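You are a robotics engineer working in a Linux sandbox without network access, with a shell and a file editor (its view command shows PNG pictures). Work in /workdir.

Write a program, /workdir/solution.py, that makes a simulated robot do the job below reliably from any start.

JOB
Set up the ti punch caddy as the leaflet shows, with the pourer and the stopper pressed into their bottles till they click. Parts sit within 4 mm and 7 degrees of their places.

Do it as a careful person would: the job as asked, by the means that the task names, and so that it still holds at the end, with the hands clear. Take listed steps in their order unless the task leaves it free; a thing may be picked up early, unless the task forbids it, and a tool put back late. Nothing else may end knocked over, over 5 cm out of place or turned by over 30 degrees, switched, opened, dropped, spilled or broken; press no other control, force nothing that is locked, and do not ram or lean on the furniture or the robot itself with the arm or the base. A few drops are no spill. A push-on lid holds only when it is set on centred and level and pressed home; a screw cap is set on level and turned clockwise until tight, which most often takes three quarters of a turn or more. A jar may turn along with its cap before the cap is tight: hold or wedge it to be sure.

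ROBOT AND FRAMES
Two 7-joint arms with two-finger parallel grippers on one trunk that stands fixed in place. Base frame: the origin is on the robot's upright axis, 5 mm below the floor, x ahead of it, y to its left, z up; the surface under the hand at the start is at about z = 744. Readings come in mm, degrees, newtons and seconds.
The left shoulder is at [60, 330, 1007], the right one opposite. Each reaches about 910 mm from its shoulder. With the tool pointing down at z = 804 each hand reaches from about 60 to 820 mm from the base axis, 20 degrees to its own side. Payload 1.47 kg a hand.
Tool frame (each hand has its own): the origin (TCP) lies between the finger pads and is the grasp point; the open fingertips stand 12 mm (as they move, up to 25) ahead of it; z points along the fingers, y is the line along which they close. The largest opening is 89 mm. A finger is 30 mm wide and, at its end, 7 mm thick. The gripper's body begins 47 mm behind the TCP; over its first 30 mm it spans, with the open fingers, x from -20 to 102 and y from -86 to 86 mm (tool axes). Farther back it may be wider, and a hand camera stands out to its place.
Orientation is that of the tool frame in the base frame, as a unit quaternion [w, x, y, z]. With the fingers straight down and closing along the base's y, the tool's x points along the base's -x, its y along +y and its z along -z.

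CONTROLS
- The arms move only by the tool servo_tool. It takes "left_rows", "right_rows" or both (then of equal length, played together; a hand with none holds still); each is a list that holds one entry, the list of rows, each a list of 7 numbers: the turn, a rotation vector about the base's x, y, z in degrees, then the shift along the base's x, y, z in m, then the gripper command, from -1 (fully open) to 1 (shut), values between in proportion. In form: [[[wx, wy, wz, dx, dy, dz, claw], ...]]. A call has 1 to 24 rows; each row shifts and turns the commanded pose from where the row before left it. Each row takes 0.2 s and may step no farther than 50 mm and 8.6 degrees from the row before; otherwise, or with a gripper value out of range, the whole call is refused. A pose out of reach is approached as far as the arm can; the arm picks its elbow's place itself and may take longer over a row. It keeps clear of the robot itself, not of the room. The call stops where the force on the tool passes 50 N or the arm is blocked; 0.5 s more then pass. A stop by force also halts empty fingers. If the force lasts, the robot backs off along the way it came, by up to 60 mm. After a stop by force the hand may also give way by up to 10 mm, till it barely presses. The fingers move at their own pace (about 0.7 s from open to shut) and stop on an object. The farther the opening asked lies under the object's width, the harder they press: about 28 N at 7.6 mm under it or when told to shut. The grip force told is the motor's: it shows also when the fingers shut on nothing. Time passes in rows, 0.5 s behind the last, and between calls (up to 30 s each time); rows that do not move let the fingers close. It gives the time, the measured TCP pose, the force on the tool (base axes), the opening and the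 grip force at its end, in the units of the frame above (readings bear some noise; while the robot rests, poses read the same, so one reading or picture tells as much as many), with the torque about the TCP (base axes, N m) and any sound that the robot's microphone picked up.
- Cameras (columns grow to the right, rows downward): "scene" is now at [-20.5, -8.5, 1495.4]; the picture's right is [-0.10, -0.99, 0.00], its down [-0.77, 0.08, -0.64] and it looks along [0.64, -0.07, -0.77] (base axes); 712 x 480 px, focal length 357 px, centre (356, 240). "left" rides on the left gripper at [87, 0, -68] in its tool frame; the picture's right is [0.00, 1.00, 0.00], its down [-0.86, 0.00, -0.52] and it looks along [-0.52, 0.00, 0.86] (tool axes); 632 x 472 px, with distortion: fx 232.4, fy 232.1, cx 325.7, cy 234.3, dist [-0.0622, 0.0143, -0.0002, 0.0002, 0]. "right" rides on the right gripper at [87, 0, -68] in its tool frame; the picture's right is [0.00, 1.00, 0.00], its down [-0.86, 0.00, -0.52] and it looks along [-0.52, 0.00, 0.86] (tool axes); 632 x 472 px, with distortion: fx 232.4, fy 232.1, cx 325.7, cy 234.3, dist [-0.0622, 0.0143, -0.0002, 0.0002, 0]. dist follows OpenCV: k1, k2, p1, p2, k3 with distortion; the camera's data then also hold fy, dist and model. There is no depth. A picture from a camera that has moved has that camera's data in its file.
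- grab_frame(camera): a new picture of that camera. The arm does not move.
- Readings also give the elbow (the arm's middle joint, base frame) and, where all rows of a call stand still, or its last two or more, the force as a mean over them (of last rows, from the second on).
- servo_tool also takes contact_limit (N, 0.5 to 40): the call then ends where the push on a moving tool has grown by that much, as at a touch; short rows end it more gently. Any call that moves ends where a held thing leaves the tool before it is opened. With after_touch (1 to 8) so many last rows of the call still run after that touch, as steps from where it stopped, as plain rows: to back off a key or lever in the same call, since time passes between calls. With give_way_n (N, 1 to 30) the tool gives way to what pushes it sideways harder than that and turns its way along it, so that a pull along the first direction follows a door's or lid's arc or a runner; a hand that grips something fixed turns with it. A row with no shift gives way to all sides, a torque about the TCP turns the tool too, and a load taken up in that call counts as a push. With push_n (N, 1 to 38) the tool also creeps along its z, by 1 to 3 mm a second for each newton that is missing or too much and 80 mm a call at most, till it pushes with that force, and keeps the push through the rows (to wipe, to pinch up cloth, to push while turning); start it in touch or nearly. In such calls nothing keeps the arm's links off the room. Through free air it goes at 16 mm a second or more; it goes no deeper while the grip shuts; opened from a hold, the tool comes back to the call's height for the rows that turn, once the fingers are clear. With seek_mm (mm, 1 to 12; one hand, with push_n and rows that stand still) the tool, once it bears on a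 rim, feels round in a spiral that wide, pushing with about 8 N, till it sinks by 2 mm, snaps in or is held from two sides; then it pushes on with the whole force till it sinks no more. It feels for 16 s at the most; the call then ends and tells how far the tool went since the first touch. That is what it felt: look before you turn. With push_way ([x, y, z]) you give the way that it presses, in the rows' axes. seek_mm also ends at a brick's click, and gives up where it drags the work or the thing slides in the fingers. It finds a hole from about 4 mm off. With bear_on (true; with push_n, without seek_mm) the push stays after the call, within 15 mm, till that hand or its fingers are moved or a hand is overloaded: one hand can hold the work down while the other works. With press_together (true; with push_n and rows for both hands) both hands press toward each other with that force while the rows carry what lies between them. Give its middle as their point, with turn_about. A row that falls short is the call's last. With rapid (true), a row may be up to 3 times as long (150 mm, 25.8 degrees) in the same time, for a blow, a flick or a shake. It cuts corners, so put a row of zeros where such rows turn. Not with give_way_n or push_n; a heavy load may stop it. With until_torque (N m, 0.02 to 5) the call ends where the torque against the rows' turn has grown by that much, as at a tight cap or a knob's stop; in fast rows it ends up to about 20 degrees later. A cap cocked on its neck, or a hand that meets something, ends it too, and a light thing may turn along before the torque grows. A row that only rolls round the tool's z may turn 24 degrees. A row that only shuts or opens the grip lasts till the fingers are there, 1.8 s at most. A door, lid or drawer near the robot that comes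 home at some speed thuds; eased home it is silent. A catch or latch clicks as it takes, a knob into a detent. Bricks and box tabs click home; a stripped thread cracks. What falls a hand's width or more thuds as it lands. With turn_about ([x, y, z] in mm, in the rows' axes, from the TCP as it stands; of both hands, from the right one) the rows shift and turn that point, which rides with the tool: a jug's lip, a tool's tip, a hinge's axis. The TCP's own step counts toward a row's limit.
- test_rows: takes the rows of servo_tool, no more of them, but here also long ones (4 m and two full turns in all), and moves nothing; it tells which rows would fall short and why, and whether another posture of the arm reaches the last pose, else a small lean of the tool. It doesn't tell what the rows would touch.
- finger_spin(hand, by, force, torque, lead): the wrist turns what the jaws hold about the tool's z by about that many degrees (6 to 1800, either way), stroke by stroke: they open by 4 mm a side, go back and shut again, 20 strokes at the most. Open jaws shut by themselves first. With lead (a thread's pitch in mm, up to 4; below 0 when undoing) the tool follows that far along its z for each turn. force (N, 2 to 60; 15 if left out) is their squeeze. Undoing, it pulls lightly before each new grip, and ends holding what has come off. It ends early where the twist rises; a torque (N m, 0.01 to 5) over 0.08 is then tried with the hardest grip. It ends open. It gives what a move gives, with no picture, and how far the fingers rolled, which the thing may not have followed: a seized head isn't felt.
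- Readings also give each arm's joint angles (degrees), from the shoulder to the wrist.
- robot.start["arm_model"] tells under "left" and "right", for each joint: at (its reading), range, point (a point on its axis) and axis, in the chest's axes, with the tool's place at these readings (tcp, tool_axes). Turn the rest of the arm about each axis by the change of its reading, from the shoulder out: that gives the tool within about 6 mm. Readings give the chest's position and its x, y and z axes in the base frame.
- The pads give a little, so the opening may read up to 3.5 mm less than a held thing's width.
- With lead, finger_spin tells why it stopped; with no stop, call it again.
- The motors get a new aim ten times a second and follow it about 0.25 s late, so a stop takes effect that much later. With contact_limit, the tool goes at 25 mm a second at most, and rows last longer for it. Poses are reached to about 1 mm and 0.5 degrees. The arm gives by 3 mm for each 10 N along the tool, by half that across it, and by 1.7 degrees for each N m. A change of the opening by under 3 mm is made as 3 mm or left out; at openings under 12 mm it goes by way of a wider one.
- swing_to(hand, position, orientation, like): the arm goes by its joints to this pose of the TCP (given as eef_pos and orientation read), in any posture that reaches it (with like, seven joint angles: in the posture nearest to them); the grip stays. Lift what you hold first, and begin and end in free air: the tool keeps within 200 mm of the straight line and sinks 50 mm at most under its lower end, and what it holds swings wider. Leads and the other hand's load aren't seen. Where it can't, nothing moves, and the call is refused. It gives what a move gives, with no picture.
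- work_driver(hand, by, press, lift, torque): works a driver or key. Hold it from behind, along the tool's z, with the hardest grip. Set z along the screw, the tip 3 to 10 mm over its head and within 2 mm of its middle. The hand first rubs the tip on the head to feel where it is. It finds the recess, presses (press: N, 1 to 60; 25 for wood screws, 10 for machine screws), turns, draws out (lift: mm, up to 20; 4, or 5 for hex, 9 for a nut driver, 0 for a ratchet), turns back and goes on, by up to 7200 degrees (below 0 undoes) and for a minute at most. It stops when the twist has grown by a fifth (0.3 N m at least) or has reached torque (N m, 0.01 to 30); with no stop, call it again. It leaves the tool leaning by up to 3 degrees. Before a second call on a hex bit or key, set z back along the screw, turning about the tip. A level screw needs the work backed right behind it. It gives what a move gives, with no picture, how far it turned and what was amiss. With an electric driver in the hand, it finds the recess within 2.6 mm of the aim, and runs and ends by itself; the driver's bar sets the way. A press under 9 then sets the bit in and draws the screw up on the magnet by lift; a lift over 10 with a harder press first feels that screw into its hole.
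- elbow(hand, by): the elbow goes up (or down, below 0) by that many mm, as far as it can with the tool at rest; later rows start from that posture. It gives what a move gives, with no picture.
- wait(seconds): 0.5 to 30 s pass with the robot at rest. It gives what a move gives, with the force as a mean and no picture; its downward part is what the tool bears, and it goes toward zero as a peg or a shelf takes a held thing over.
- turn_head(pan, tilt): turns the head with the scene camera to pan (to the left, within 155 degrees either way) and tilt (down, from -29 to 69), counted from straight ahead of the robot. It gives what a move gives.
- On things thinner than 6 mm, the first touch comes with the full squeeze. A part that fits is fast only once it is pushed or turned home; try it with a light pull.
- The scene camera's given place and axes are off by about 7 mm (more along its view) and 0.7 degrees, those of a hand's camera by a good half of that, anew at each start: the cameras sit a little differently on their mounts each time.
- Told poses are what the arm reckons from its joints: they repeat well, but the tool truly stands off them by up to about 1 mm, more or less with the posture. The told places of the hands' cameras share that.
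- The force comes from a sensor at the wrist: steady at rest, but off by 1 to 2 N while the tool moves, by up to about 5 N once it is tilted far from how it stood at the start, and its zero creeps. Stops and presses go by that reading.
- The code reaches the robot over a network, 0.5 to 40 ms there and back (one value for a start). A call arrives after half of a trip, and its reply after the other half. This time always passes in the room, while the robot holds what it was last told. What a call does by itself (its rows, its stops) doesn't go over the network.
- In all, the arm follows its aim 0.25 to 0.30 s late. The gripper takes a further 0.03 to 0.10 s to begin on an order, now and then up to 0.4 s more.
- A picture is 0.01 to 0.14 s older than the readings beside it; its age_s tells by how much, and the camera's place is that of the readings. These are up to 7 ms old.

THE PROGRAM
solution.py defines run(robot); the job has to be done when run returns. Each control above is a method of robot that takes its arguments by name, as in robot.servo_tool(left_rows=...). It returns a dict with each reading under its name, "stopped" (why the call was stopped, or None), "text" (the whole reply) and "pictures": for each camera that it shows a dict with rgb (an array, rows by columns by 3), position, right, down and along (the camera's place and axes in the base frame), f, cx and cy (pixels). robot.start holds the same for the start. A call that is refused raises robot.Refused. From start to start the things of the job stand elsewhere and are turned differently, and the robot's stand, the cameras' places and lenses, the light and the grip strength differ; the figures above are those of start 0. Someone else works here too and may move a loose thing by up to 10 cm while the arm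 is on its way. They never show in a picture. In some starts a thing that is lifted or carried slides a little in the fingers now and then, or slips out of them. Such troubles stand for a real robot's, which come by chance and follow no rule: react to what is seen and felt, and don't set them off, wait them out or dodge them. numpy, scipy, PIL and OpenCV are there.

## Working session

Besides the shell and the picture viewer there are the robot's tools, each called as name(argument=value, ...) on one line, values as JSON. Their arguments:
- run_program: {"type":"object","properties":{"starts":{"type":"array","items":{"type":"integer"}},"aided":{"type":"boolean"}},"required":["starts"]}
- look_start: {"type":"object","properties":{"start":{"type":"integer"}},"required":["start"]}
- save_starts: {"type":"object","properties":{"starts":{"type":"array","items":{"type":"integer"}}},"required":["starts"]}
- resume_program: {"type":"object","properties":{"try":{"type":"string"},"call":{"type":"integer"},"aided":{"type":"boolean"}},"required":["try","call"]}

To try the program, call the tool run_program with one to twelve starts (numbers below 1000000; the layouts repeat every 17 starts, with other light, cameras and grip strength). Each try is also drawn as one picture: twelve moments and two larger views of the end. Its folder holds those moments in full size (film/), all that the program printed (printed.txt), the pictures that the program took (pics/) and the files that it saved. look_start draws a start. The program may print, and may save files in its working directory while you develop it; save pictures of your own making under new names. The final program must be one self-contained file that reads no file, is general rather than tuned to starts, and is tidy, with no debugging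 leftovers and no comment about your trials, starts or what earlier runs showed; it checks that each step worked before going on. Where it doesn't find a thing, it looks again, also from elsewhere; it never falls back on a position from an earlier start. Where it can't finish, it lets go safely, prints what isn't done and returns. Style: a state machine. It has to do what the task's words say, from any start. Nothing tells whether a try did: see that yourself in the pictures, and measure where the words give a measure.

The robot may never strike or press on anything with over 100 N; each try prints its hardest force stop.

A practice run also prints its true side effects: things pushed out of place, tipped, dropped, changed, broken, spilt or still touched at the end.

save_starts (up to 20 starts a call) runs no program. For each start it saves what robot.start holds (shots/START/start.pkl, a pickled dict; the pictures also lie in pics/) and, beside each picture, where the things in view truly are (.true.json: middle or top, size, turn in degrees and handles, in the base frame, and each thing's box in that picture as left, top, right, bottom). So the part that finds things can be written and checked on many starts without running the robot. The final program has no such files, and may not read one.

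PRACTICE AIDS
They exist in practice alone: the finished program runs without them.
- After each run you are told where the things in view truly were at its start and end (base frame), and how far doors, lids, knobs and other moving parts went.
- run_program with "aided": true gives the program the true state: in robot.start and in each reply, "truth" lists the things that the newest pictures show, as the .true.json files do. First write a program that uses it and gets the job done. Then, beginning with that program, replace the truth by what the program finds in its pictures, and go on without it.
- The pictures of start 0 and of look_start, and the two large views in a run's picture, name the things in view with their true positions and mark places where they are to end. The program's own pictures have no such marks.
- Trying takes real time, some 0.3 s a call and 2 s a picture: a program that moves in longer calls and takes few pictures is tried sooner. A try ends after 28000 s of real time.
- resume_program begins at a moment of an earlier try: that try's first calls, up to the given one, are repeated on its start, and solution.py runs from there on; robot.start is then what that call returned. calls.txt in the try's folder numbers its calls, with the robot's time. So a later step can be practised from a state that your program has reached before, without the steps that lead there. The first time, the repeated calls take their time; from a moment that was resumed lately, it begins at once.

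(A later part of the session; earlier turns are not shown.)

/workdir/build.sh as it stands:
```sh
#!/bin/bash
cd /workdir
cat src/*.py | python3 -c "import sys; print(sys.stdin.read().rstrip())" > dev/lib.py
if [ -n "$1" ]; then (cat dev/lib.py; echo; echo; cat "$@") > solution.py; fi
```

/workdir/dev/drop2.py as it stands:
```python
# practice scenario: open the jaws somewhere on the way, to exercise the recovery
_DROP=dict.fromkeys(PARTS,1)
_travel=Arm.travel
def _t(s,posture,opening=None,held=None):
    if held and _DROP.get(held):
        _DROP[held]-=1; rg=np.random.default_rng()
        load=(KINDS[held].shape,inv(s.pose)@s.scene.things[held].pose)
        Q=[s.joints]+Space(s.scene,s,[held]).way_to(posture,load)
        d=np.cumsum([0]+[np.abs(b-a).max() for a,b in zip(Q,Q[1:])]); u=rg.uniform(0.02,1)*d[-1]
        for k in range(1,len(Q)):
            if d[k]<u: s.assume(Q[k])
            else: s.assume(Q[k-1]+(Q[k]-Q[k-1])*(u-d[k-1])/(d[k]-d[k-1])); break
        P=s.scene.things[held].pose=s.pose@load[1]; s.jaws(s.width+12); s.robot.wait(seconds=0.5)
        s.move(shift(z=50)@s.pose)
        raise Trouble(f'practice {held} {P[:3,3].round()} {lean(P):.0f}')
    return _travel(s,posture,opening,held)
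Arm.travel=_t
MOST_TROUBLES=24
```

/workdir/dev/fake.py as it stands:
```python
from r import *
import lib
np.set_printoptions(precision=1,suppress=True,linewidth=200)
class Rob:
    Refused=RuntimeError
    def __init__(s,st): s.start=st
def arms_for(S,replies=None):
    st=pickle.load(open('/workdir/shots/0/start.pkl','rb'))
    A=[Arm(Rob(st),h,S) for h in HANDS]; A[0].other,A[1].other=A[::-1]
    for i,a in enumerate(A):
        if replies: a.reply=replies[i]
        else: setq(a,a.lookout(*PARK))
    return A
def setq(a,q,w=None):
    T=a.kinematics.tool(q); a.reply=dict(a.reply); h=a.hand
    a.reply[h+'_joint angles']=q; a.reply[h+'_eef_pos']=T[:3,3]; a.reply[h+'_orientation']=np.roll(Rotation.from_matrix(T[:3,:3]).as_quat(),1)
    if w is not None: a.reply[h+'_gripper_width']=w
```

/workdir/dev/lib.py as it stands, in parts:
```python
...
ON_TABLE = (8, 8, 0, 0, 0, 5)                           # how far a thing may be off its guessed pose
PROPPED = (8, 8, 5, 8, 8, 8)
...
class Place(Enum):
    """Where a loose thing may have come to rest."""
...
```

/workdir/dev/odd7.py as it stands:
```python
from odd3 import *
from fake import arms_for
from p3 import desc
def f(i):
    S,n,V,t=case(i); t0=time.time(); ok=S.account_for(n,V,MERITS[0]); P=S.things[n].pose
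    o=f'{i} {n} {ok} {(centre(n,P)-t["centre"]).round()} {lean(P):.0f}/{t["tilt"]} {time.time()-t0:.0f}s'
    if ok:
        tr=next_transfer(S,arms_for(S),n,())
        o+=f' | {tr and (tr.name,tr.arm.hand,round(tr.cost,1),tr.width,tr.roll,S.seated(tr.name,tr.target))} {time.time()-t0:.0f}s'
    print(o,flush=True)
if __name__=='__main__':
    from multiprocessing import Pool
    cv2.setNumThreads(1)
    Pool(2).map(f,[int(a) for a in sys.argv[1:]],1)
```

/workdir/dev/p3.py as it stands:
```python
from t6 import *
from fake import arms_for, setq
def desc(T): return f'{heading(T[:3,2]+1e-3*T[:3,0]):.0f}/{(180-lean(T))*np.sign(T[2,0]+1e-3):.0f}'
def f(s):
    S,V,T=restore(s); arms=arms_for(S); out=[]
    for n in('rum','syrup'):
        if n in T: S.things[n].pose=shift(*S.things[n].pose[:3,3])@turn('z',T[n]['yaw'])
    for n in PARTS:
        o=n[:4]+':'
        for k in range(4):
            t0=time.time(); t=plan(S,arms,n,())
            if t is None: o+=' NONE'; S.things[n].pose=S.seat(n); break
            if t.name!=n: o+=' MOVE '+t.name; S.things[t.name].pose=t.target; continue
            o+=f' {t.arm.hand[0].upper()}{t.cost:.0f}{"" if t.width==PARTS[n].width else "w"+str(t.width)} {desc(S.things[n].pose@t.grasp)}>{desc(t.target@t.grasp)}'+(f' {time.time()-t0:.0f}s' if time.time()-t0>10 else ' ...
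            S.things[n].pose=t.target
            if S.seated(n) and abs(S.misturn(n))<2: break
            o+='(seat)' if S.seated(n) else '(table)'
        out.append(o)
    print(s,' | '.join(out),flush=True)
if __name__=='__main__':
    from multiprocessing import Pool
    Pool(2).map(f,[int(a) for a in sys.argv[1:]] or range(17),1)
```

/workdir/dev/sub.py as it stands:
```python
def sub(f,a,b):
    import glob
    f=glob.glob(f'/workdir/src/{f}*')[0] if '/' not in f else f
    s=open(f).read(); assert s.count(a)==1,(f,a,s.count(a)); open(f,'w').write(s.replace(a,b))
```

```bash
cd /workdir; export OMP_NUM_THREADS=1 OPENBLAS_NUM_THREADS=1; PYTHONPATH=dev:$PYTHONPATH python - <<'E'
from sub import sub
sub('50','''            sigma, roll, trust = (PROPPED, 15, 0.8) if place is Place.PROPPED else (ON_TABLE, 0, 1)
''','''            sigma, roll = (PROPPED, 15) if place is Place.PROPPED else (ON_TABLE, 0)
            if sigma is PROPPED and best is not None:       # a freer fit has to be clearly better
                merit *= 1.25
''')
sub('50','if trust * score > max(','if score > max(')
sub('50','and trust * score * met > merit','and score * met > merit')
sub('50','pose, trust * score * met','pose, score * met')
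E
./build.sh; cd dev; timeout 270 python odd7.py 39 8 58 42;  timeout 300 python p9.py 0 60 > /tmp/p9.txt; grep -c ok /tmp/p9.txt; grep BAD /tmp/p9.txt
```

```text
39 pourer True [1. 0. 0.] 47/50 34s | ('pourer', 'left', np.float64(7.1), 25.6, 0, np.True_) 35s
8 rum True [-1. -1. -2.] 87/83 35s | ('rum', 'left', np.float64(3.7), 52, 0, np.True_) 35s
58 stopper True [ 1.  0. -2.] 43/45 11s | ('stopper', 'right', np.float64(0.1), 23.6, 0, np.True_) 12s
42 rum True [1. 1. 6.] 91/90 29s | ('rum', 'left', np.float64(7.5), 52, 26, np.False_) 43s
25
BAD 22 L5 7 moves 21s rum: L1 | pour: R5s L0 | syru: R1 | stop: R1 | lime: R1 | glas: R0 | stic: NONE
```

```bash
cd /workdir; export OMP_NUM_THREADS=1 OPENBLAS_NUM_THREADS=1; cat /tmp/p9.txt | cut -c1-150 | head -30; ./build.sh dev/hook.py dev/drop2.py; cd dev; setsid nohup python p9.py -26 140 > /tmp/p9b.txt 2>&1 &
```

```text
ok  0 L0 9 moves 16s rum: R5s L0 | pour: L3s L0 | syru: R1 | stop: R1 | lime: L0 | glas: L0 | stic: L0
ok  1 L1 8 moves 32s rum: L1 | pour: L1 | syru: L0 | stop: L1 | lime: L6t L0 | glas: L0 | stic: L1
ok  2 L2 8 moves 17s rum: L1 | pour: R5s R0 | syru: R0 | stop: R1 | lime: R1 | glas: R0 | stic: R1
ok  4 L4 9 moves 16s rum: L0 | pour: R5s L0 | syru: R5s L1 | stop: L0 | lime: R1 | glas: L0 | stic: L2
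ok  3 L3 8 moves 18s rum: L0 | pour: R4s R0 | syru: R0 | stop: L3 | lime: R1 | glas: R0 | stic: R0
ok  6 L6 8 moves 18s rum: R0 | pour: R4s R0 | syru: L0 | stop: R0 | lime: R1 | glas: L0 | stic: R2
ok  7 L7 9 moves 27s rum: L0 | pour: R9t R4s L0 | syru: L1 | stop: L0 | lime: R0 | glas: R0 | stic: L0
ok  5 L5 10 moves 47s rum: MOVE lime R1 | pour: R4s L0 | syru: R1 | stop: L4t L0 | lime: R0 | glas: R0 | stic: L1
ok  9 L9 9 moves 15s rum: L0 | pour: R4s L0 | syru: L5s R0 | stop: L1 | lime: R0 | glas: R0 | stic: L1
ok  8 L8 7 moves 16s rum: R1 | pour: L4 | syru: L1 | stop: R1 | lime: L1 | glas: R0 | stic: L1
ok  11 L11 7 moves 15s rum: R0 | pour: L1 | syru: R0 | stop: R1 | lime: L0 | glas: R0 | stic: L0
ok  10 L10 9 moves 16s rum: L0 | pour: R4s L0 | syru: R6s R2 | stop: R0 | lime: R1 | glas: R0 | stic: R0
ok  12 L12 9 moves 33s rum: R0 | pour: R4s R0 | syru: R0 | stop: R5t L0 | lime: R1 | glas: L2 | stic: R2
ok  13 L13 9 moves 37s rum: L0 | pour: L5s L0 | syru: L0 | stop: R3t L0 | lime: L1 | glas: L0 | stic: L0
ok  14 L14 8 moves 16s rum: R1 | pour: R6s L0 | syru: R0 | stop: L1 | lime: R1 | glas: R0 | stic: L1
ok  15 L15 9 moves 18s rum: R0 | pour: R3s R0 | syru: R5s R1 | stop: L1 | lime: R0 | glas: R0 | stic: R0
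ok  17 L0 9 moves 28s rum: L0 | pour: L4s L0 | syru: R1 | stop: R1 | lime: L0 | glas: R0 | stic: R6t L0
ok  16 L16 10 moves 44s rum: L0 | pour: L5s L0 | syru: L0 | stop: R12t L1 | lime: R3t L0 | glas: L0 | stic: R1
ok  18 L1 7 moves 17s rum: R1 | pour: R2 | syru: R1 | stop: R0 | lime: R1 | glas: R0 | stic: R1
ok  19 L2 10 moves 20s rum: R1 | pour: R5s R0 | syru: R7s R3s R0 | stop: R0 | lime: R1 | glas: R0 | stic: R0
ok  20 L3 8 moves 19s rum: L0 | pour: R4s R0 | syru: L1 | stop: R1 | lime: L3 | glas: R0 | stic: R0
ok  21 L4 8 moves 15s rum: L0 | pour: L5s L0 | syru: L0 | stop: L1 | lime: R1 | glas: R0 | stic: R1
BAD 22 L5 7 moves 21s rum: L1 | pour: R5s L0 | syru: R1 | stop: R1 | lime: R1 | glas: R0 | stic: NONE
ok  23 L6 8 moves 17s rum: R0 | pour: R4s R0 | syru: R0 | stop: L1 | lime: R0 | glas: L1 | stic: R0
ok  24 L7 9 moves 17s rum: L3s L0 | pour: R7s L0 | syru: R0 | stop: L0 | lime: R1 | glas: R0 | stic: L0
ok  25 L8 7 moves 16s rum: R1 | pour: R1 | syru: R0 | stop: R0 | lime: L1 | glas: L0 | stic: L1
```

run_program(starts=[2,3,5,6,7,8,12,13], aided=true)

```text
start 2: the program ran to its end; ended at 1810 s after 1133 calls; force stops 0; side effects: none; picture: runs/050_start2/film.png
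truly, at the start (base frame, mm): punch caddy middle [754.0, 233.0, 749.0], turned -107.0 degrees; small rum bottle middle [716.0, 467.0, 815.0], turned -29.0 degrees; small syrup bottle middle [782.0, -97.0, 793.0], turned -103.0 degrees; serving lime middle [674.0, -85.0, 742.0], turned 31.0 degrees; small punch glass middle [586.0, 500.0, 765.0], turned -148.0 degrees; forked swizzle stick middle [567.0, 55.0, 739.0], turned -39.0 degrees; rum pourer middle [630.0, 60.0, 743.0], turned -58.0 degrees; syrup stopper middle [519.0, 64.0, 742.0], turned -88.0 degrees; drying block middle [588.0, 210.0, 745.0], turned -80.0 degrees
truly, at the end (base frame, mm): punch caddy middle [754.0, 233.0, 749.0], turned -107.0 degrees; small rum bottle middle [789.0, 349.0, 829.0], turned -107.0 degrees; small syrup bottle middle [769.0, 278.0, 811.0], turned -107.0 degrees; serving lime middle [748.0, 214.0, 775.0], turned 20.0 degrees; small punch glass middle [728.0, 147.0, 789.0], turned 173.0 degrees; forked swizzle stick middle [711.0, 94.0, 835.0], turned -179.0 degrees; rum pourer middle [789.0, 350.0, 936.0], turned -107.0 degrees; syrup stopper middle [769.0, 278.0, 873.0], turned -178.0 degrees; drying block middle [588.0, 210.0, 745.0], turned -80.0 degrees
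carry: practice rum [772. 381. 816.] 1
carry: practice pourer [742. 246. 959.] 57
grasp: the fingers met something on the way to the pourer
grasp: the fingers met something on the way to the pourer
carry: the pourer cannot be set down with this grip
grasp: the fingers met something on the way to the pourer
reach: the pourer does not show where it was
carry: practice syrup [795. 172. 815.] 3
carry: practice stopper [508.  45. 785.] 88
carry: practice lime [702.  16. 806.] 2
carry: practice glass [702. 207. 823.] 0
carry: practice stick [701. 102. 792.] 7
The caddy is set up.
time 1810 calls 1133 pics 254 cpu 1507

start 3: the program ran to its end; ended at 1706 s after 1115 calls; force stops 0; side effects: none; picture: runs/050_start3/film.png
truly, at the start (base frame, mm): punch caddy middle [675.0, 57.0, 760.0], turned -94.0 degrees; small rum bottle middle [705.0, 321.0, 826.0], turned 154.0 degrees; small syrup bottle middle [509.0, -133.0, 804.0], turned -99.0 degrees; serving lime middle [614.0, -255.0, 754.0], turned 93.0 degrees; small punch glass middle [522.0, 252.0, 777.0], turned 145.0 degrees; forked swizzle stick middle [407.0, 151.0, 751.0], turned 11.0 degrees; rum pourer middle [755.0, -120.0, 754.0], turned 40.0 degrees; syrup stopper middle [587.0, -61.0, 753.0], turned 77.0 degrees; drying block middle [543.0, 70.0, 756.0], turned -87.0 degrees
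truly, at the end (base frame, mm): punch caddy middle [675.0, 57.0, 760.0], turned -94.0 degrees; small rum bottle middle [683.0, 179.0, 840.0], turned -91.0 degrees; small syrup bottle middle [679.0, 105.0, 822.0], turned -93.0 degrees; serving lime middle [673.0, 36.0, 787.0], turned 134.0 degrees; small punch glass middle [668.0, -33.0, 801.0], turned 129.0 degrees; forked swizzle stick middle [666.0, -86.0, 846.0], turned -22.0 degrees; rum pourer middle [683.0, 180.0, 947.0], turned -93.0 degrees; syrup stopper middle [679.0, 105.0, 884.0], turned 132.0 degrees
carry: practice rum [707. 298. 781.] 4
carry: practice pourer [677. -70. 839.] 92
grasp: the fingers met something on the way to the pourer
lift: the pourer has shifted in the grip
carry: practice syrup [649.  23. 823.] 4
carry: practice stopper [592. -67. 815.] 87
carry: practice lime [ 653. -140.  813.] 1
grasp: the fingers missed the lime
carry: practice glass [669. -33. 815.] 0
carry: practice stick [594. -50. 858.] 22
The caddy is set up.
time 1706 calls 1115 pics 213 cpu 933

start 5: the program ran to its end; ended at 1095 s after 578 calls; force stops 0; side effects: none; picture: runs/050_start5/film.png
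truly, at the start (base frame, mm): punch caddy middle [742.0, 46.0, 765.0], turned -95.0 degrees; small rum bottle middle [848.0, 77.0, 831.0], turned 34.0 degrees; small syrup bottle middle [715.0, -193.0, 808.0], turned 154.0 degrees; serving lime middle [557.0, 80.0, 758.0], turned 144.0 degrees; small punch glass middle [746.0, 319.0, 781.0], turned 96.0 degrees; forked swizzle stick middle [557.0, -125.0, 754.0], turned 158.0 degrees; rum pourer middle [592.0, -262.0, 758.0], turned 100.0 degrees; syrup stopper middle [581.0, -167.0, 758.0], turned 148.0 degrees; drying block middle [632.0, 21.0, 761.0], turned -94.0 degrees
truly, at the end (base frame, mm): punch caddy middle [742.0, 46.0, 765.0], turned -95.0 degrees; small rum bottle middle [752.0, 168.0, 845.0], turned -93.0 degrees; small syrup bottle middle [752.0, 115.0, 833.0], turned -86.0 degrees; serving lime middle [557.0, 80.0, 758.0], turned 144.0 degrees; small punch glass middle [746.0, 319.0, 781.0], turned 96.0 degrees; forked swizzle stick middle [560.0, -117.0, 753.0], turned -116.0 degrees; rum pourer middle [752.0, 169.0, 951.0], turned -98.0 degrees; syrup stopper middle [582.0, -164.0, 758.0], turned 56.0 degrees
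carry: practice rum [753. 169. 838.] 0
carry: practice pourer [ 606. -237.  855.] 80
reach: the pourer does not show where it was
carry: practice syrup [741.  81. 846.] 2
plan: no way found to set the syrup
plan: no way found to set the syrup
Not done: the syrup is not in its seat; the stopper is not in its seat; the lime is not in its seat; the glass is not in its seat; the stick is not in its seat.
time 1095 calls 578 pics 138 cpu 1456

start 6: the program ran to its end; ended at 1244 s after 801 calls; force stops 0; side effects: none; picture: runs/050_start6/film.png
truly, at the start (base frame, mm): punch caddy middle [637.0, 8.0, 762.0], turned -90.0 degrees; small rum bottle middle [770.0, 56.0, 828.0], turned -57.0 degrees; small syrup bottle middle [641.0, -301.0, 805.0], turned -129.0 degrees; serving lime middle [719.0, -318.0, 755.0], turned -92.0 degrees; small punch glass middle [756.0, 297.0, 778.0], turned 176.0 degrees; forked swizzle stick middle [756.0, -170.0, 751.0], turned -70.0 degrees; rum pourer middle [454.0, -74.0, 755.0], turned -123.0 degrees; syrup stopper middle [471.0, -178.0, 755.0], turned 143.0 degrees; drying block middle [543.0, 0.0, 758.0], turned -89.0 degrees
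truly, at the end (base frame, mm): punch caddy middle [637.0, 8.0, 762.0], turned -90.0 degrees; small rum bottle middle [638.0, 130.0, 842.0], turned -90.0 degrees; small syrup bottle middle [638.0, 57.0, 823.0], turned -92.0 degrees; serving lime middle [638.0, -12.0, 788.0], turned -97.0 degrees; small punch glass middle [638.0, -81.0, 802.0], turned 138.0 degrees; forked swizzle stick middle [487.0, -205.0, 750.0], turned -115.0 degrees; rum pourer middle [638.0, 131.0, 948.0], turned -89.0 degrees; syrup stopper middle [638.0, 57.0, 885.0], turned 61.0 degrees
carry: practice rum [665. 116. 811.] 1
carry: practice pourer [485. -59. 820.] 82
carry: practice syrup [ 673. -201.  813.] 0
carry: practice stopper [ 496. -153.  813.] 86
reach: the stopper does not show where it was
carry: practice lime [ 681. -150.  825.] 1
carry: practice glass [760. 296. 814.] 0
carry: practice stick [ 371. -197. 1235.] 45
survey: the right arm has no free way
survey: the right arm has no free way
survey: the right arm has no free way
survey: the right arm has no free way
survey: the right arm has no free way
survey: the right arm has no free way
survey: the right arm has no free way
survey: the right arm has no free way
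survey: the right arm has no free way
survey: the right arm has no free way
survey: the right arm has no free way
survey: the right arm has no free way
survey: the right arm has no free way
survey: the right arm has no free way
survey: the right arm has no free way
survey: the right arm has no free way
Not done: the pourer is not checked in its seat; the stick is not in its seat.
time 1244 calls 801 pics 168 cpu 586

start 7: the program ran to its end; ended at 1927 s after 1250 calls; force stops 0; side effects: none; picture: runs/050_start7/film.png
truly, at the start (base frame, mm): punch caddy middle [724.0, 57.0, 749.0], turned -85.0 degrees; small rum bottle middle [735.0, 280.0, 815.0], turned -27.0 degrees; small syrup bottle middle [620.0, -136.0, 793.0], turned -23.0 degrees; serving lime middle [742.0, -210.0, 743.0], turned 7.0 degrees; small punch glass middle [552.0, 323.0, 766.0], turned 144.0 degrees; forked swizzle stick middle [458.0, -76.0, 739.0], turned 125.0 degrees; rum pourer middle [603.0, -89.0, 743.0], turned 91.0 degrees; syrup stopper middle [581.0, 242.0, 742.0], turned 178.0 degrees; drying block middle [604.0, 32.0, 745.0], turned -95.0 degrees
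truly, at the end (base frame, mm): punch caddy middle [724.0, 56.0, 749.0], turned -85.0 degrees; small rum bottle middle [712.0, 177.0, 829.0], turned -88.0 degrees; small syrup bottle middle [720.0, 105.0, 811.0], turned -85.0 degrees; serving lime middle [726.0, 36.0, 776.0], turned 68.0 degrees; small punch glass middle [732.0, -32.0, 790.0], turned 165.0 degrees; forked swizzle stick middle [736.0, -85.0, 835.0], turned 131.0 degrees; rum pourer middle [712.0, 178.0, 936.0], turned -86.0 degrees; syrup stopper middle [720.0, 105.0, 873.0], turned -117.0 degrees
carry: practice rum [736. 263. 829.] 0
carry: practice pourer [ 594. -144.  918.] 89
carry: practice syrup [671. -13. 834.] 0
carry: practice stopper [711. 116. 916.] 7
carry: practice lime [740. -57. 819.] 1
carry: practice glass [699.  23. 825.] 0
reach: the glass does not show where it was
inspect: the glass does not show in its seat
insert: the glass has shifted in the grip
carry: practice stick [ 514. -122.  791.] 63
The caddy is set up.
time 1928 calls 1250 pics 241 cpu 909

start 8: the program ran to its end; ended at 1745 s after 1118 calls; force stops 0; side effects: none; picture: runs/050_start8/film.png
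truly, at the start (base frame, mm): punch caddy middle [740.0, 158.0, 762.0], turned 99.0 degrees; small rum bottle middle [754.0, 383.0, 828.0], turned -139.0 degrees; small syrup bottle middle [506.0, -53.0, 806.0], turned -169.0 degrees; serving lime middle [494.0, -225.0, 755.0], turned -70.0 degrees; small punch glass middle [546.0, 346.0, 778.0], turned 78.0 degrees; forked swizzle stick middle [607.0, -100.0, 752.0], turned 68.0 degrees; rum pourer middle [702.0, -162.0, 755.0], turned 93.0 degrees; syrup stopper middle [656.0, -108.0, 755.0], turned 160.0 degrees; drying block middle [535.0, 116.0, 758.0], turned -87.0 degrees
truly, at the end (base frame, mm): punch caddy middle [740.0, 158.0, 762.0], turned 99.0 degrees; small rum bottle middle [760.0, 38.0, 842.0], turned 102.0 degrees; small syrup bottle middle [748.0, 112.0, 824.0], turned 97.0 degrees; serving lime middle [736.0, 178.0, 788.0], turned -129.0 degrees; small punch glass middle [725.0, 248.0, 802.0], turned 3.0 degrees; forked swizzle stick middle [717.0, 300.0, 848.0], turned -43.0 degrees; rum pourer middle [761.0, 37.0, 949.0], turned 102.0 degrees; syrup stopper middle [748.0, 112.0, 886.0], turned 153.0 degrees
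carry: practice rum [706. 371. 847.] 1
plan: no way found to set the rum
carry: the left arm has no free way
recover: the left arm has no free way
reach: the rum does not show where it was
carry: practice pourer [691. -89. 911.] 64
carry: practice syrup [513. -50. 774.] 1
carry: practice stopper [704.  55. 957.] 13
carry: practice lime [599. -31. 824.] 3
carry: practice glass [591. 304. 809.] 0
carry: practice stick [538.  54. 910.] 63
The caddy is set up.
time 1745 calls 1118 pics 229 cpu 996

start 12: the program ran to its end; ended at 1094 s after 675 calls; force stops 0; side effects: none; picture: runs/050_start12/film.png
truly, at the start (base frame, mm): punch caddy middle [654.0, 172.0, 760.0], turned -81.0 degrees; small rum bottle middle [684.0, 397.0, 826.0], turned 19.0 degrees; small syrup bottle middle [812.0, 42.0, 804.0], turned 33.0 degrees; serving lime middle [742.0, -93.0, 754.0], turned -59.0 degrees; small punch glass middle [361.0, 397.0, 777.0], turned -12.0 degrees; forked swizzle stick middle [468.0, 273.0, 750.0], turned 27.0 degrees; rum pourer middle [499.0, -17.0, 754.0], turned 88.0 degrees; syrup stopper middle [777.0, 266.0, 753.0], turned 68.0 degrees; drying block middle [523.0, 96.0, 756.0], turned -67.0 degrees
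truly, at the end (base frame, mm): punch caddy middle [653.0, 173.0, 760.0], turned -81.0 degrees; small rum bottle middle [634.0, 293.0, 840.0], turned -82.0 degrees; small syrup bottle middle [645.0, 219.0, 822.0], turned -81.0 degrees; serving lime middle [675.0, -60.0, 756.0], turned 89.0 degrees; small punch glass middle [361.0, 397.0, 777.0], turned -12.0 degrees; forked swizzle stick middle [468.0, 273.0, 750.0], turned 27.0 degrees; rum pourer middle [634.0, 294.0, 947.0], turned -83.0 degrees; syrup stopper middle [645.0, 219.0, 884.0], turned 26.0 degrees
carry: practice rum [662. 346. 822.] 1
carry: practice pourer [ 633.  291. 1007.] 1
carry: practice syrup [747. 109. 808.] 5
carry: practice stopper [661. 267. 968.] 50
carry: practice lime [678.  -0. 840.] 1
Not found: lime.
Not done: the pourer is not checked in its seat; the lime is not in its seat; the glass is not in its seat; the stick is not in its seat.
time 1094 calls 675 pics 137 cpu 704

start 13: the program ran to its end; ended at 1138 s after 706 calls; force stops 0; side effects: punch glass is still touched; picture: runs/050_start13/film.png
truly, at the start (base frame, mm): punch caddy middle [730.0, 247.0, 757.0], turned -94.0 degrees; small rum bottle middle [551.0, 322.0, 823.0], turned 110.0 degrees; small syrup bottle middle [580.0, -84.0, 801.0], turned 4.0 degrees; serving lime middle [612.0, -17.0, 750.0], turned -85.0 degrees; small punch glass middle [572.0, 112.0, 773.0], turned -42.0 degrees; forked swizzle stick middle [734.0, -11.0, 747.0], turned -151.0 degrees; rum pourer middle [604.0, 217.0, 751.0], turned -71.0 degrees; syrup stopper middle [675.0, -148.0, 750.0], turned -117.0 degrees; drying block middle [496.0, -36.0, 753.0], turned -91.0 degrees
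truly, at the end (base frame, mm): punch caddy middle [730.0, 247.0, 757.0], turned -94.0 degrees; small rum bottle middle [738.0, 370.0, 837.0], turned -94.0 degrees; small syrup bottle middle [733.0, 294.0, 819.0], turned -92.0 degrees; serving lime middle [729.0, 226.0, 783.0], turned 166.0 degrees; small punch glass middle [427.0, 380.0, 1098.0], turned -18.0 degrees; forked swizzle stick middle [734.0, -11.0, 747.0], turned -151.0 degrees; rum pourer middle [738.0, 370.0, 944.0], turned -95.0 degrees; syrup stopper middle [733.0, 294.0, 881.0], turned -164.0 degrees
carry: practice rum [668. 359. 833.] 1
carry: practice pourer [738. 369. 967.] 0
carry: practice syrup [695. 174. 842.] 0
carry: practice stopper [ 595. -175.  819.] 91
carry: practice lime [657.  48. 815.] 5
lift: the glass does not come free
Not found: glass.
Not done: the pourer is not checked in its seat; the glass is not in its seat; the stick is not in its seat.
time 1138 calls 706 pics 150 cpu 893
```

```bash
cd /workdir; cat L; grep -n "PLAN glass" runs/050_start13/log.txt; awk '/PLAN glass/{f=1} f' runs/050_start13/log.txt | head -60 | cut -c1-220
```

```text
#!/bin/bash
# L start from-regex [lines]
f=$(ls -d runs/*_start$1 | tail -1)/log.txt
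sed -n "/$2/,\$p" $f | sed -e 's/stopped in row [0-9]* ([a-z]* hand): the force on the tool changed by as much as was asked.*got/TOUCH/' -e 's/; the commanded pose is now the measured one//' -e 's/stopped in row [0-9]* ([a-z]* hand)://' -e "s/{'contact_limit': \(.*\)}/c\1/" -e 's/  */ /g' -e 's/,//g' -e 's/TRUE-err/E/' | head -${3:-60}
1063:[606 943s] PLAN glass
[606 943s] PLAN glass
[606 943s]   plan glass left cost 0.0 w 56 -30/0 > -16/0 [572.9 113.7 737.4] [724.1 158.  761.9]
[606 943s] REACH glass
[607 946s]     servo l [0. 0. 0.]  p [617.7, 182.3, 874.7] f [0.4, -0.3, -0.1] w 71.6 g 0 
[608 948s]     swing l 0.0  p [572.8, 113.8, 865.8] f [0.4, -0.3, -0.3] w 71.6 g 0 
[610 949s]   fit 526 glass [121] d [-0.4 -1.5 -0.   0.  -0.  -0. ] met 0.97 ev 0.93 TRUE-err [ 0.5  0.2 -0.6] yaw 114 tilt 0/0
[610 949s]   fit 527 glass [121] d [-0.4 -1.5 -0.   0.  -0.  -0. ] met 0.97 ev 0.93 TRUE-err [ 0.5  0.2 -0.6] yaw 114 tilt 0/0
[610 949s] GRASP glass
[611 950s]     servo l [ -0.3  -1.6 -20. ]  p [572.5, 111.5, 845.1] f [0.5, -0.7, -0.1] w 71.6 g 0 
[612 952s]     servo l [  0.   0. -35.] {'contact_limit': 4} p [572.3, 112.3, 810.4] f [0.6, -0.4, -0.1] w 71.6 g 0 
[613 954s]     servo l [0. 0. 0.]  p [572.3, 112.2, 810.5] f [0.4, -0.5, -0.4] w 54.4 g 28 
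[613 954s] LIFT glass
[614 955s]     servo l [-0.2 -0.  26.7]  p [572.1, 112.1, 837.4] f [0.4, -0.7, -0.4] w 26.0 g 3 stopped in row 4 (left hand): the held thing left the tool; the commanded pose is now the measured one
[614 955s] PRINT lift: the glass does not come free
[614 955s] RECOVER glass
[615 960s]     servo l [  0.    0.  -70.6] {'contact_limit': 3} p [572.4, 112.3, 782.4] f [0.0, -0.6, 0.5] w 0.0 g 22 stopped in row 21 (left hand): the force on the tool changed by as much as was asked; the commanded po
[616 967s]     servo l [0. 0. 0.]  p [573.4, 111.6, 787.0] f [-0.3, 0.4, 7.1] w 6.3 g 0 
[617 969s]     servo l [ 0.9 -0.6 19.6]  p [572.6, 111.7, 802.0] f [0.6, -0.6, -1.2] w 6.3 g 0 
[618 970s]     servo l [-0.8  0.1 40. ]  p [572.2, 111.8, 841.5] f [0.6, -0.8, -1.1] w 6.3 g 0 
[618 970s] SURVEY glass
[619 972s]     swing l 1.0  p [615.9, 271.3, 1109.4] f [0.5, -0.3, -0.6] w 6.3 g 0 
[620 974s]     swing l 3.0  p [660.0, 430.3, 1109.4] f [0.9, 0.1, 0.6] w 6.3 g 0 
[621 980s]     servo l [0. 0. 0.]  p [660.2, 429.8, 1109.4] f [0.7, -0.4, -0.1] w 6.3 g 0 
[624 983s]     swing l 1.0  p [730.2, 130.3, 1109.4] f [0.8, 0.8, 0.6] w 6.3 g 0 
[627 986s]     swing l 0.0  p [469.8, 120.1, 1109.3] f [0.8, 1.7, -0.6] w 6.3 g 0 
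[630 991s]     swing l 0.0  p [429.8, 330.0, 1109.4] f [0.4, -1.8, -0.1] w 6.3 g 0 
[633 995s]     swing l 1.0  p [420.0, 380.1, 1109.5] f [0.4, 0.2, 0.4] w 6.3 g 0 
[636 998s]     swing r 2.0  p [660.3, -429.9, 1110.2] f [-0.2, 0.7, 0.4] w 88.8 g 0 
[639 1001s]     swing r 1.0  p [729.7, -129.5, 1110.2] f [0.0, 0.3, 0.3] w 88.8 g 0 
[642 1004s]     swing r 0.0  p [469.9, -120.0, 1109.8] f [0.0, 0.6, 0.3] w 88.8 g 0 
[645 1008s]     swing r 0.0  p [429.6, -329.9, 1109.9] f [0.0, 0.7, -0.1] w 88.8 g 0 
[648 1012s]     swing r 1.0  p [419.8, -380.0, 1110.2] f [-0.1, 0.8, 0.1] w 88.8 g 0 
[650 1014s]   fit 528 caddy [129, 130, 131] d [ 0.9  1.6  0.1 -0.   0.   0. ] met 0.99 ev 0.69 TRUE-err [ 1.1  1.8 -0.5] yaw 0 tilt 0/0
[650 1014s]   fit 529 caddy [129, 130, 131] d [ 0.8  1.5 -0.1 -0.   0.   0. ] met 0.99 ev 0.69 TRUE-err [ 1.1  1.7 -0.2] yaw 0 tilt 0/0
[650 1014s]   fit 530 leaflet [129, 130, 131] d [-0.1 -0.1  1.   0.   0.   0. ] met 0.99 ev 0.93 
[650 1014s]   fit 531 leaflet [129, 130, 131] d [-0.4 -0.1  0.7  0.   0.   0. ] met 0.98 ev 0.94 
[650 1014s]   fit 532 block [129, 130, 131] d [-0.2 -0.1  0.1  0.  -0.   0. ] met 0.99 ev 0.99 
[650 1014s]   fit 533 block [129, 130, 131] d [-0.2 -0.1  0.   0.  -0.   0. ] met 0.99 ev 0.99 
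[650 1014s]   fit 534 rum [129, 130, 131] d [-1.6 -0.2 -0.1 -0.  -0.  -0. ] met 0.99 ev 0.62 TRUE-err [ 0.6  0.9 -0.5] yaw 0 tilt 0/0
[650 1014s]   fit 535 syrup [129, 130, 131] d [-0.4  1.1  0.1 -0.  -0.  -0. ] met 0.90 ev 0.39 TRUE-err [ 0.5  1.5 -1.3] yaw -0 tilt 0/0
[650 1014s]   fit 536 lime [129, 130, 131] d [-0.5  0.  -0.   0.  -0.   0. ] met 0.85 ev 0.98 TRUE-err [0.4 2.1 0.5] yaw -110 tilt 0/0
[650 1014s]   fit 537 stopper [129, 130, 131] d [ 0.1  0.8 -0.4 -0.   0.   0. ] met 0.92 ev 0.45 TRUE-err [ 0.3  1.4 -0.7] yaw 146 tilt 0/0
[650 1014s]   fit 538 pourer [129, 130, 131] d [-0.4  0.8 -0.1 -0.  -0.   0. ] met 0.85 ev 0.45 TRUE-err [-0.   1.5 -0.7] yaw 2 tilt 1/0
[650 1014s]   fit 539 stick [129, 130, 131] d [-0.6 -0.4  0.3 -0.4  0.   0. ] met 0.22 ev 0.12 TRUE-err [-13.2 115.3  94.7] yaw 57 tilt 0/87
[650 1014s]   fit 540 stick [129, 130, 131] d [ 0.6  0.1 -0.  -0.   0.  -0. ] met 0.84 ev 0.93 TRUE-err [1.2 1.2 0.3] yaw 0 tilt 87/87
[650 1014s]   fit 541 stick [129, 130, 131] d [ 0.4  0.2  0.  -0.   0.   0.1] met 0.72 ev 0.91 TRUE-err [ 1.2  1.  -0.8] yaw 87 tilt 87/87
[650 1014s]   find stick True {}
[650 1014s]   fit 542 glass [129, 130, 131] d [ 2.9  3.3 -0.3 -0.5  0.1 -0. ] met 0.17 ev 0.12 TRUE-err [ 301.1 -216.8 -301.8] yaw -76 tilt 1/34
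[650 1014s]   fit 543 glass [129, 130, 131] d [ 6.5  0.4  0.  -0.   0.   0. ] met 0.03 ev 0.37 TRUE-err [ 457.9 -490.8 -325.6] yaw 162 tilt 0/34
[650 1014s]   fit 544 glass [129, 130, 131] d [-0.2 -3.5  0.  -0.   0.   2.6] met 0.04 ev 0.82 TRUE-err [  612.2 -1014.2  -336.3] yaw -75 tilt 84/34
[650 1014s]   fit 545 glass [129, 130, 131] d [-4.9 -5.  -0.   0.  -0.   0.8] met 0.03 ev 0.81 TRUE-err [  611.3 -1016.7  -336.3] yaw -87 tilt 84/34
[650 1014s]   fit 546 glass [129, 130, 131] d [-14.1   1.6  -0.    0.   -0.  -16.4] met 0.20 ev 0.38 TRUE-err [  581.8 -1008.1  -336.3] yaw -84 tilt 84/34
[650 1014s]   fit 547 glass [129, 130, 131] d [ 5.1  6.7 -0.  -0.   0.  28. ] met 0.32 ev 0.73 TRUE-err [  642.  -1010.1  -336.3] yaw -70 tilt 84/34
[650 1014s]   fit 548 glass [129, 130, 131] d [ -3.4   3.4  -0.    0.   -0.  -26.1] met 0.20 ev 0.38 TRUE-err [  581.8 -1008.1  -336.3] yaw -84 tilt 84/34
[650 1014s]   fit 549 glass [129, 130, 131] d [ 3.   0.4 -0.   0.   0.   0. ] met 0.29 ev 0.46 TRUE-err [ 392.  -236.  -325.6] yaw 162 tilt 0/34
[650 1014s]   fit 550 glass [129, 130, 131] d [-0.6  4.8  0.  -0.   0.   5.1] met 0.10 ev 0.71 TRUE-err [ 640.5 -832.2 -336.3] yaw -127 tilt 84/34
[650 1014s]   fit 551 glass [129, 130, 131] d [-2.  -3.7  0.  -0.   0.   4.4] met 0.10 ev 0.70 TRUE-err [ 640.5 -845.1 -336.3] yaw -138 tilt 84/34
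[650 1014s]   fit 552 glass [129, 130, 131] d [ 0.6  2.2 -0.   0.  -0.  -2. ] met 0.12 ev 0.71 TRUE-err [ 636.4 -827.1 -336.3] yaw -124 tilt 84/34
[650 1014s]   fit 553 glass [129, 130, 131] d [-5.  -3.3  0.  -0.   0.   1. ] met 0.07 ev 0.68 TRUE-err [ 638.  -847.7 -336.3] yaw -151 tilt 84/34
[650 1014s]   fit 554 glass [129, 130, 131] d [-2.8  0.1  0.  -0.   0.   2.8] met 0.10 ev 0.69 TRUE-err [ 631.6 -827.8 -336.3] yaw -109 tilt 84/34
```

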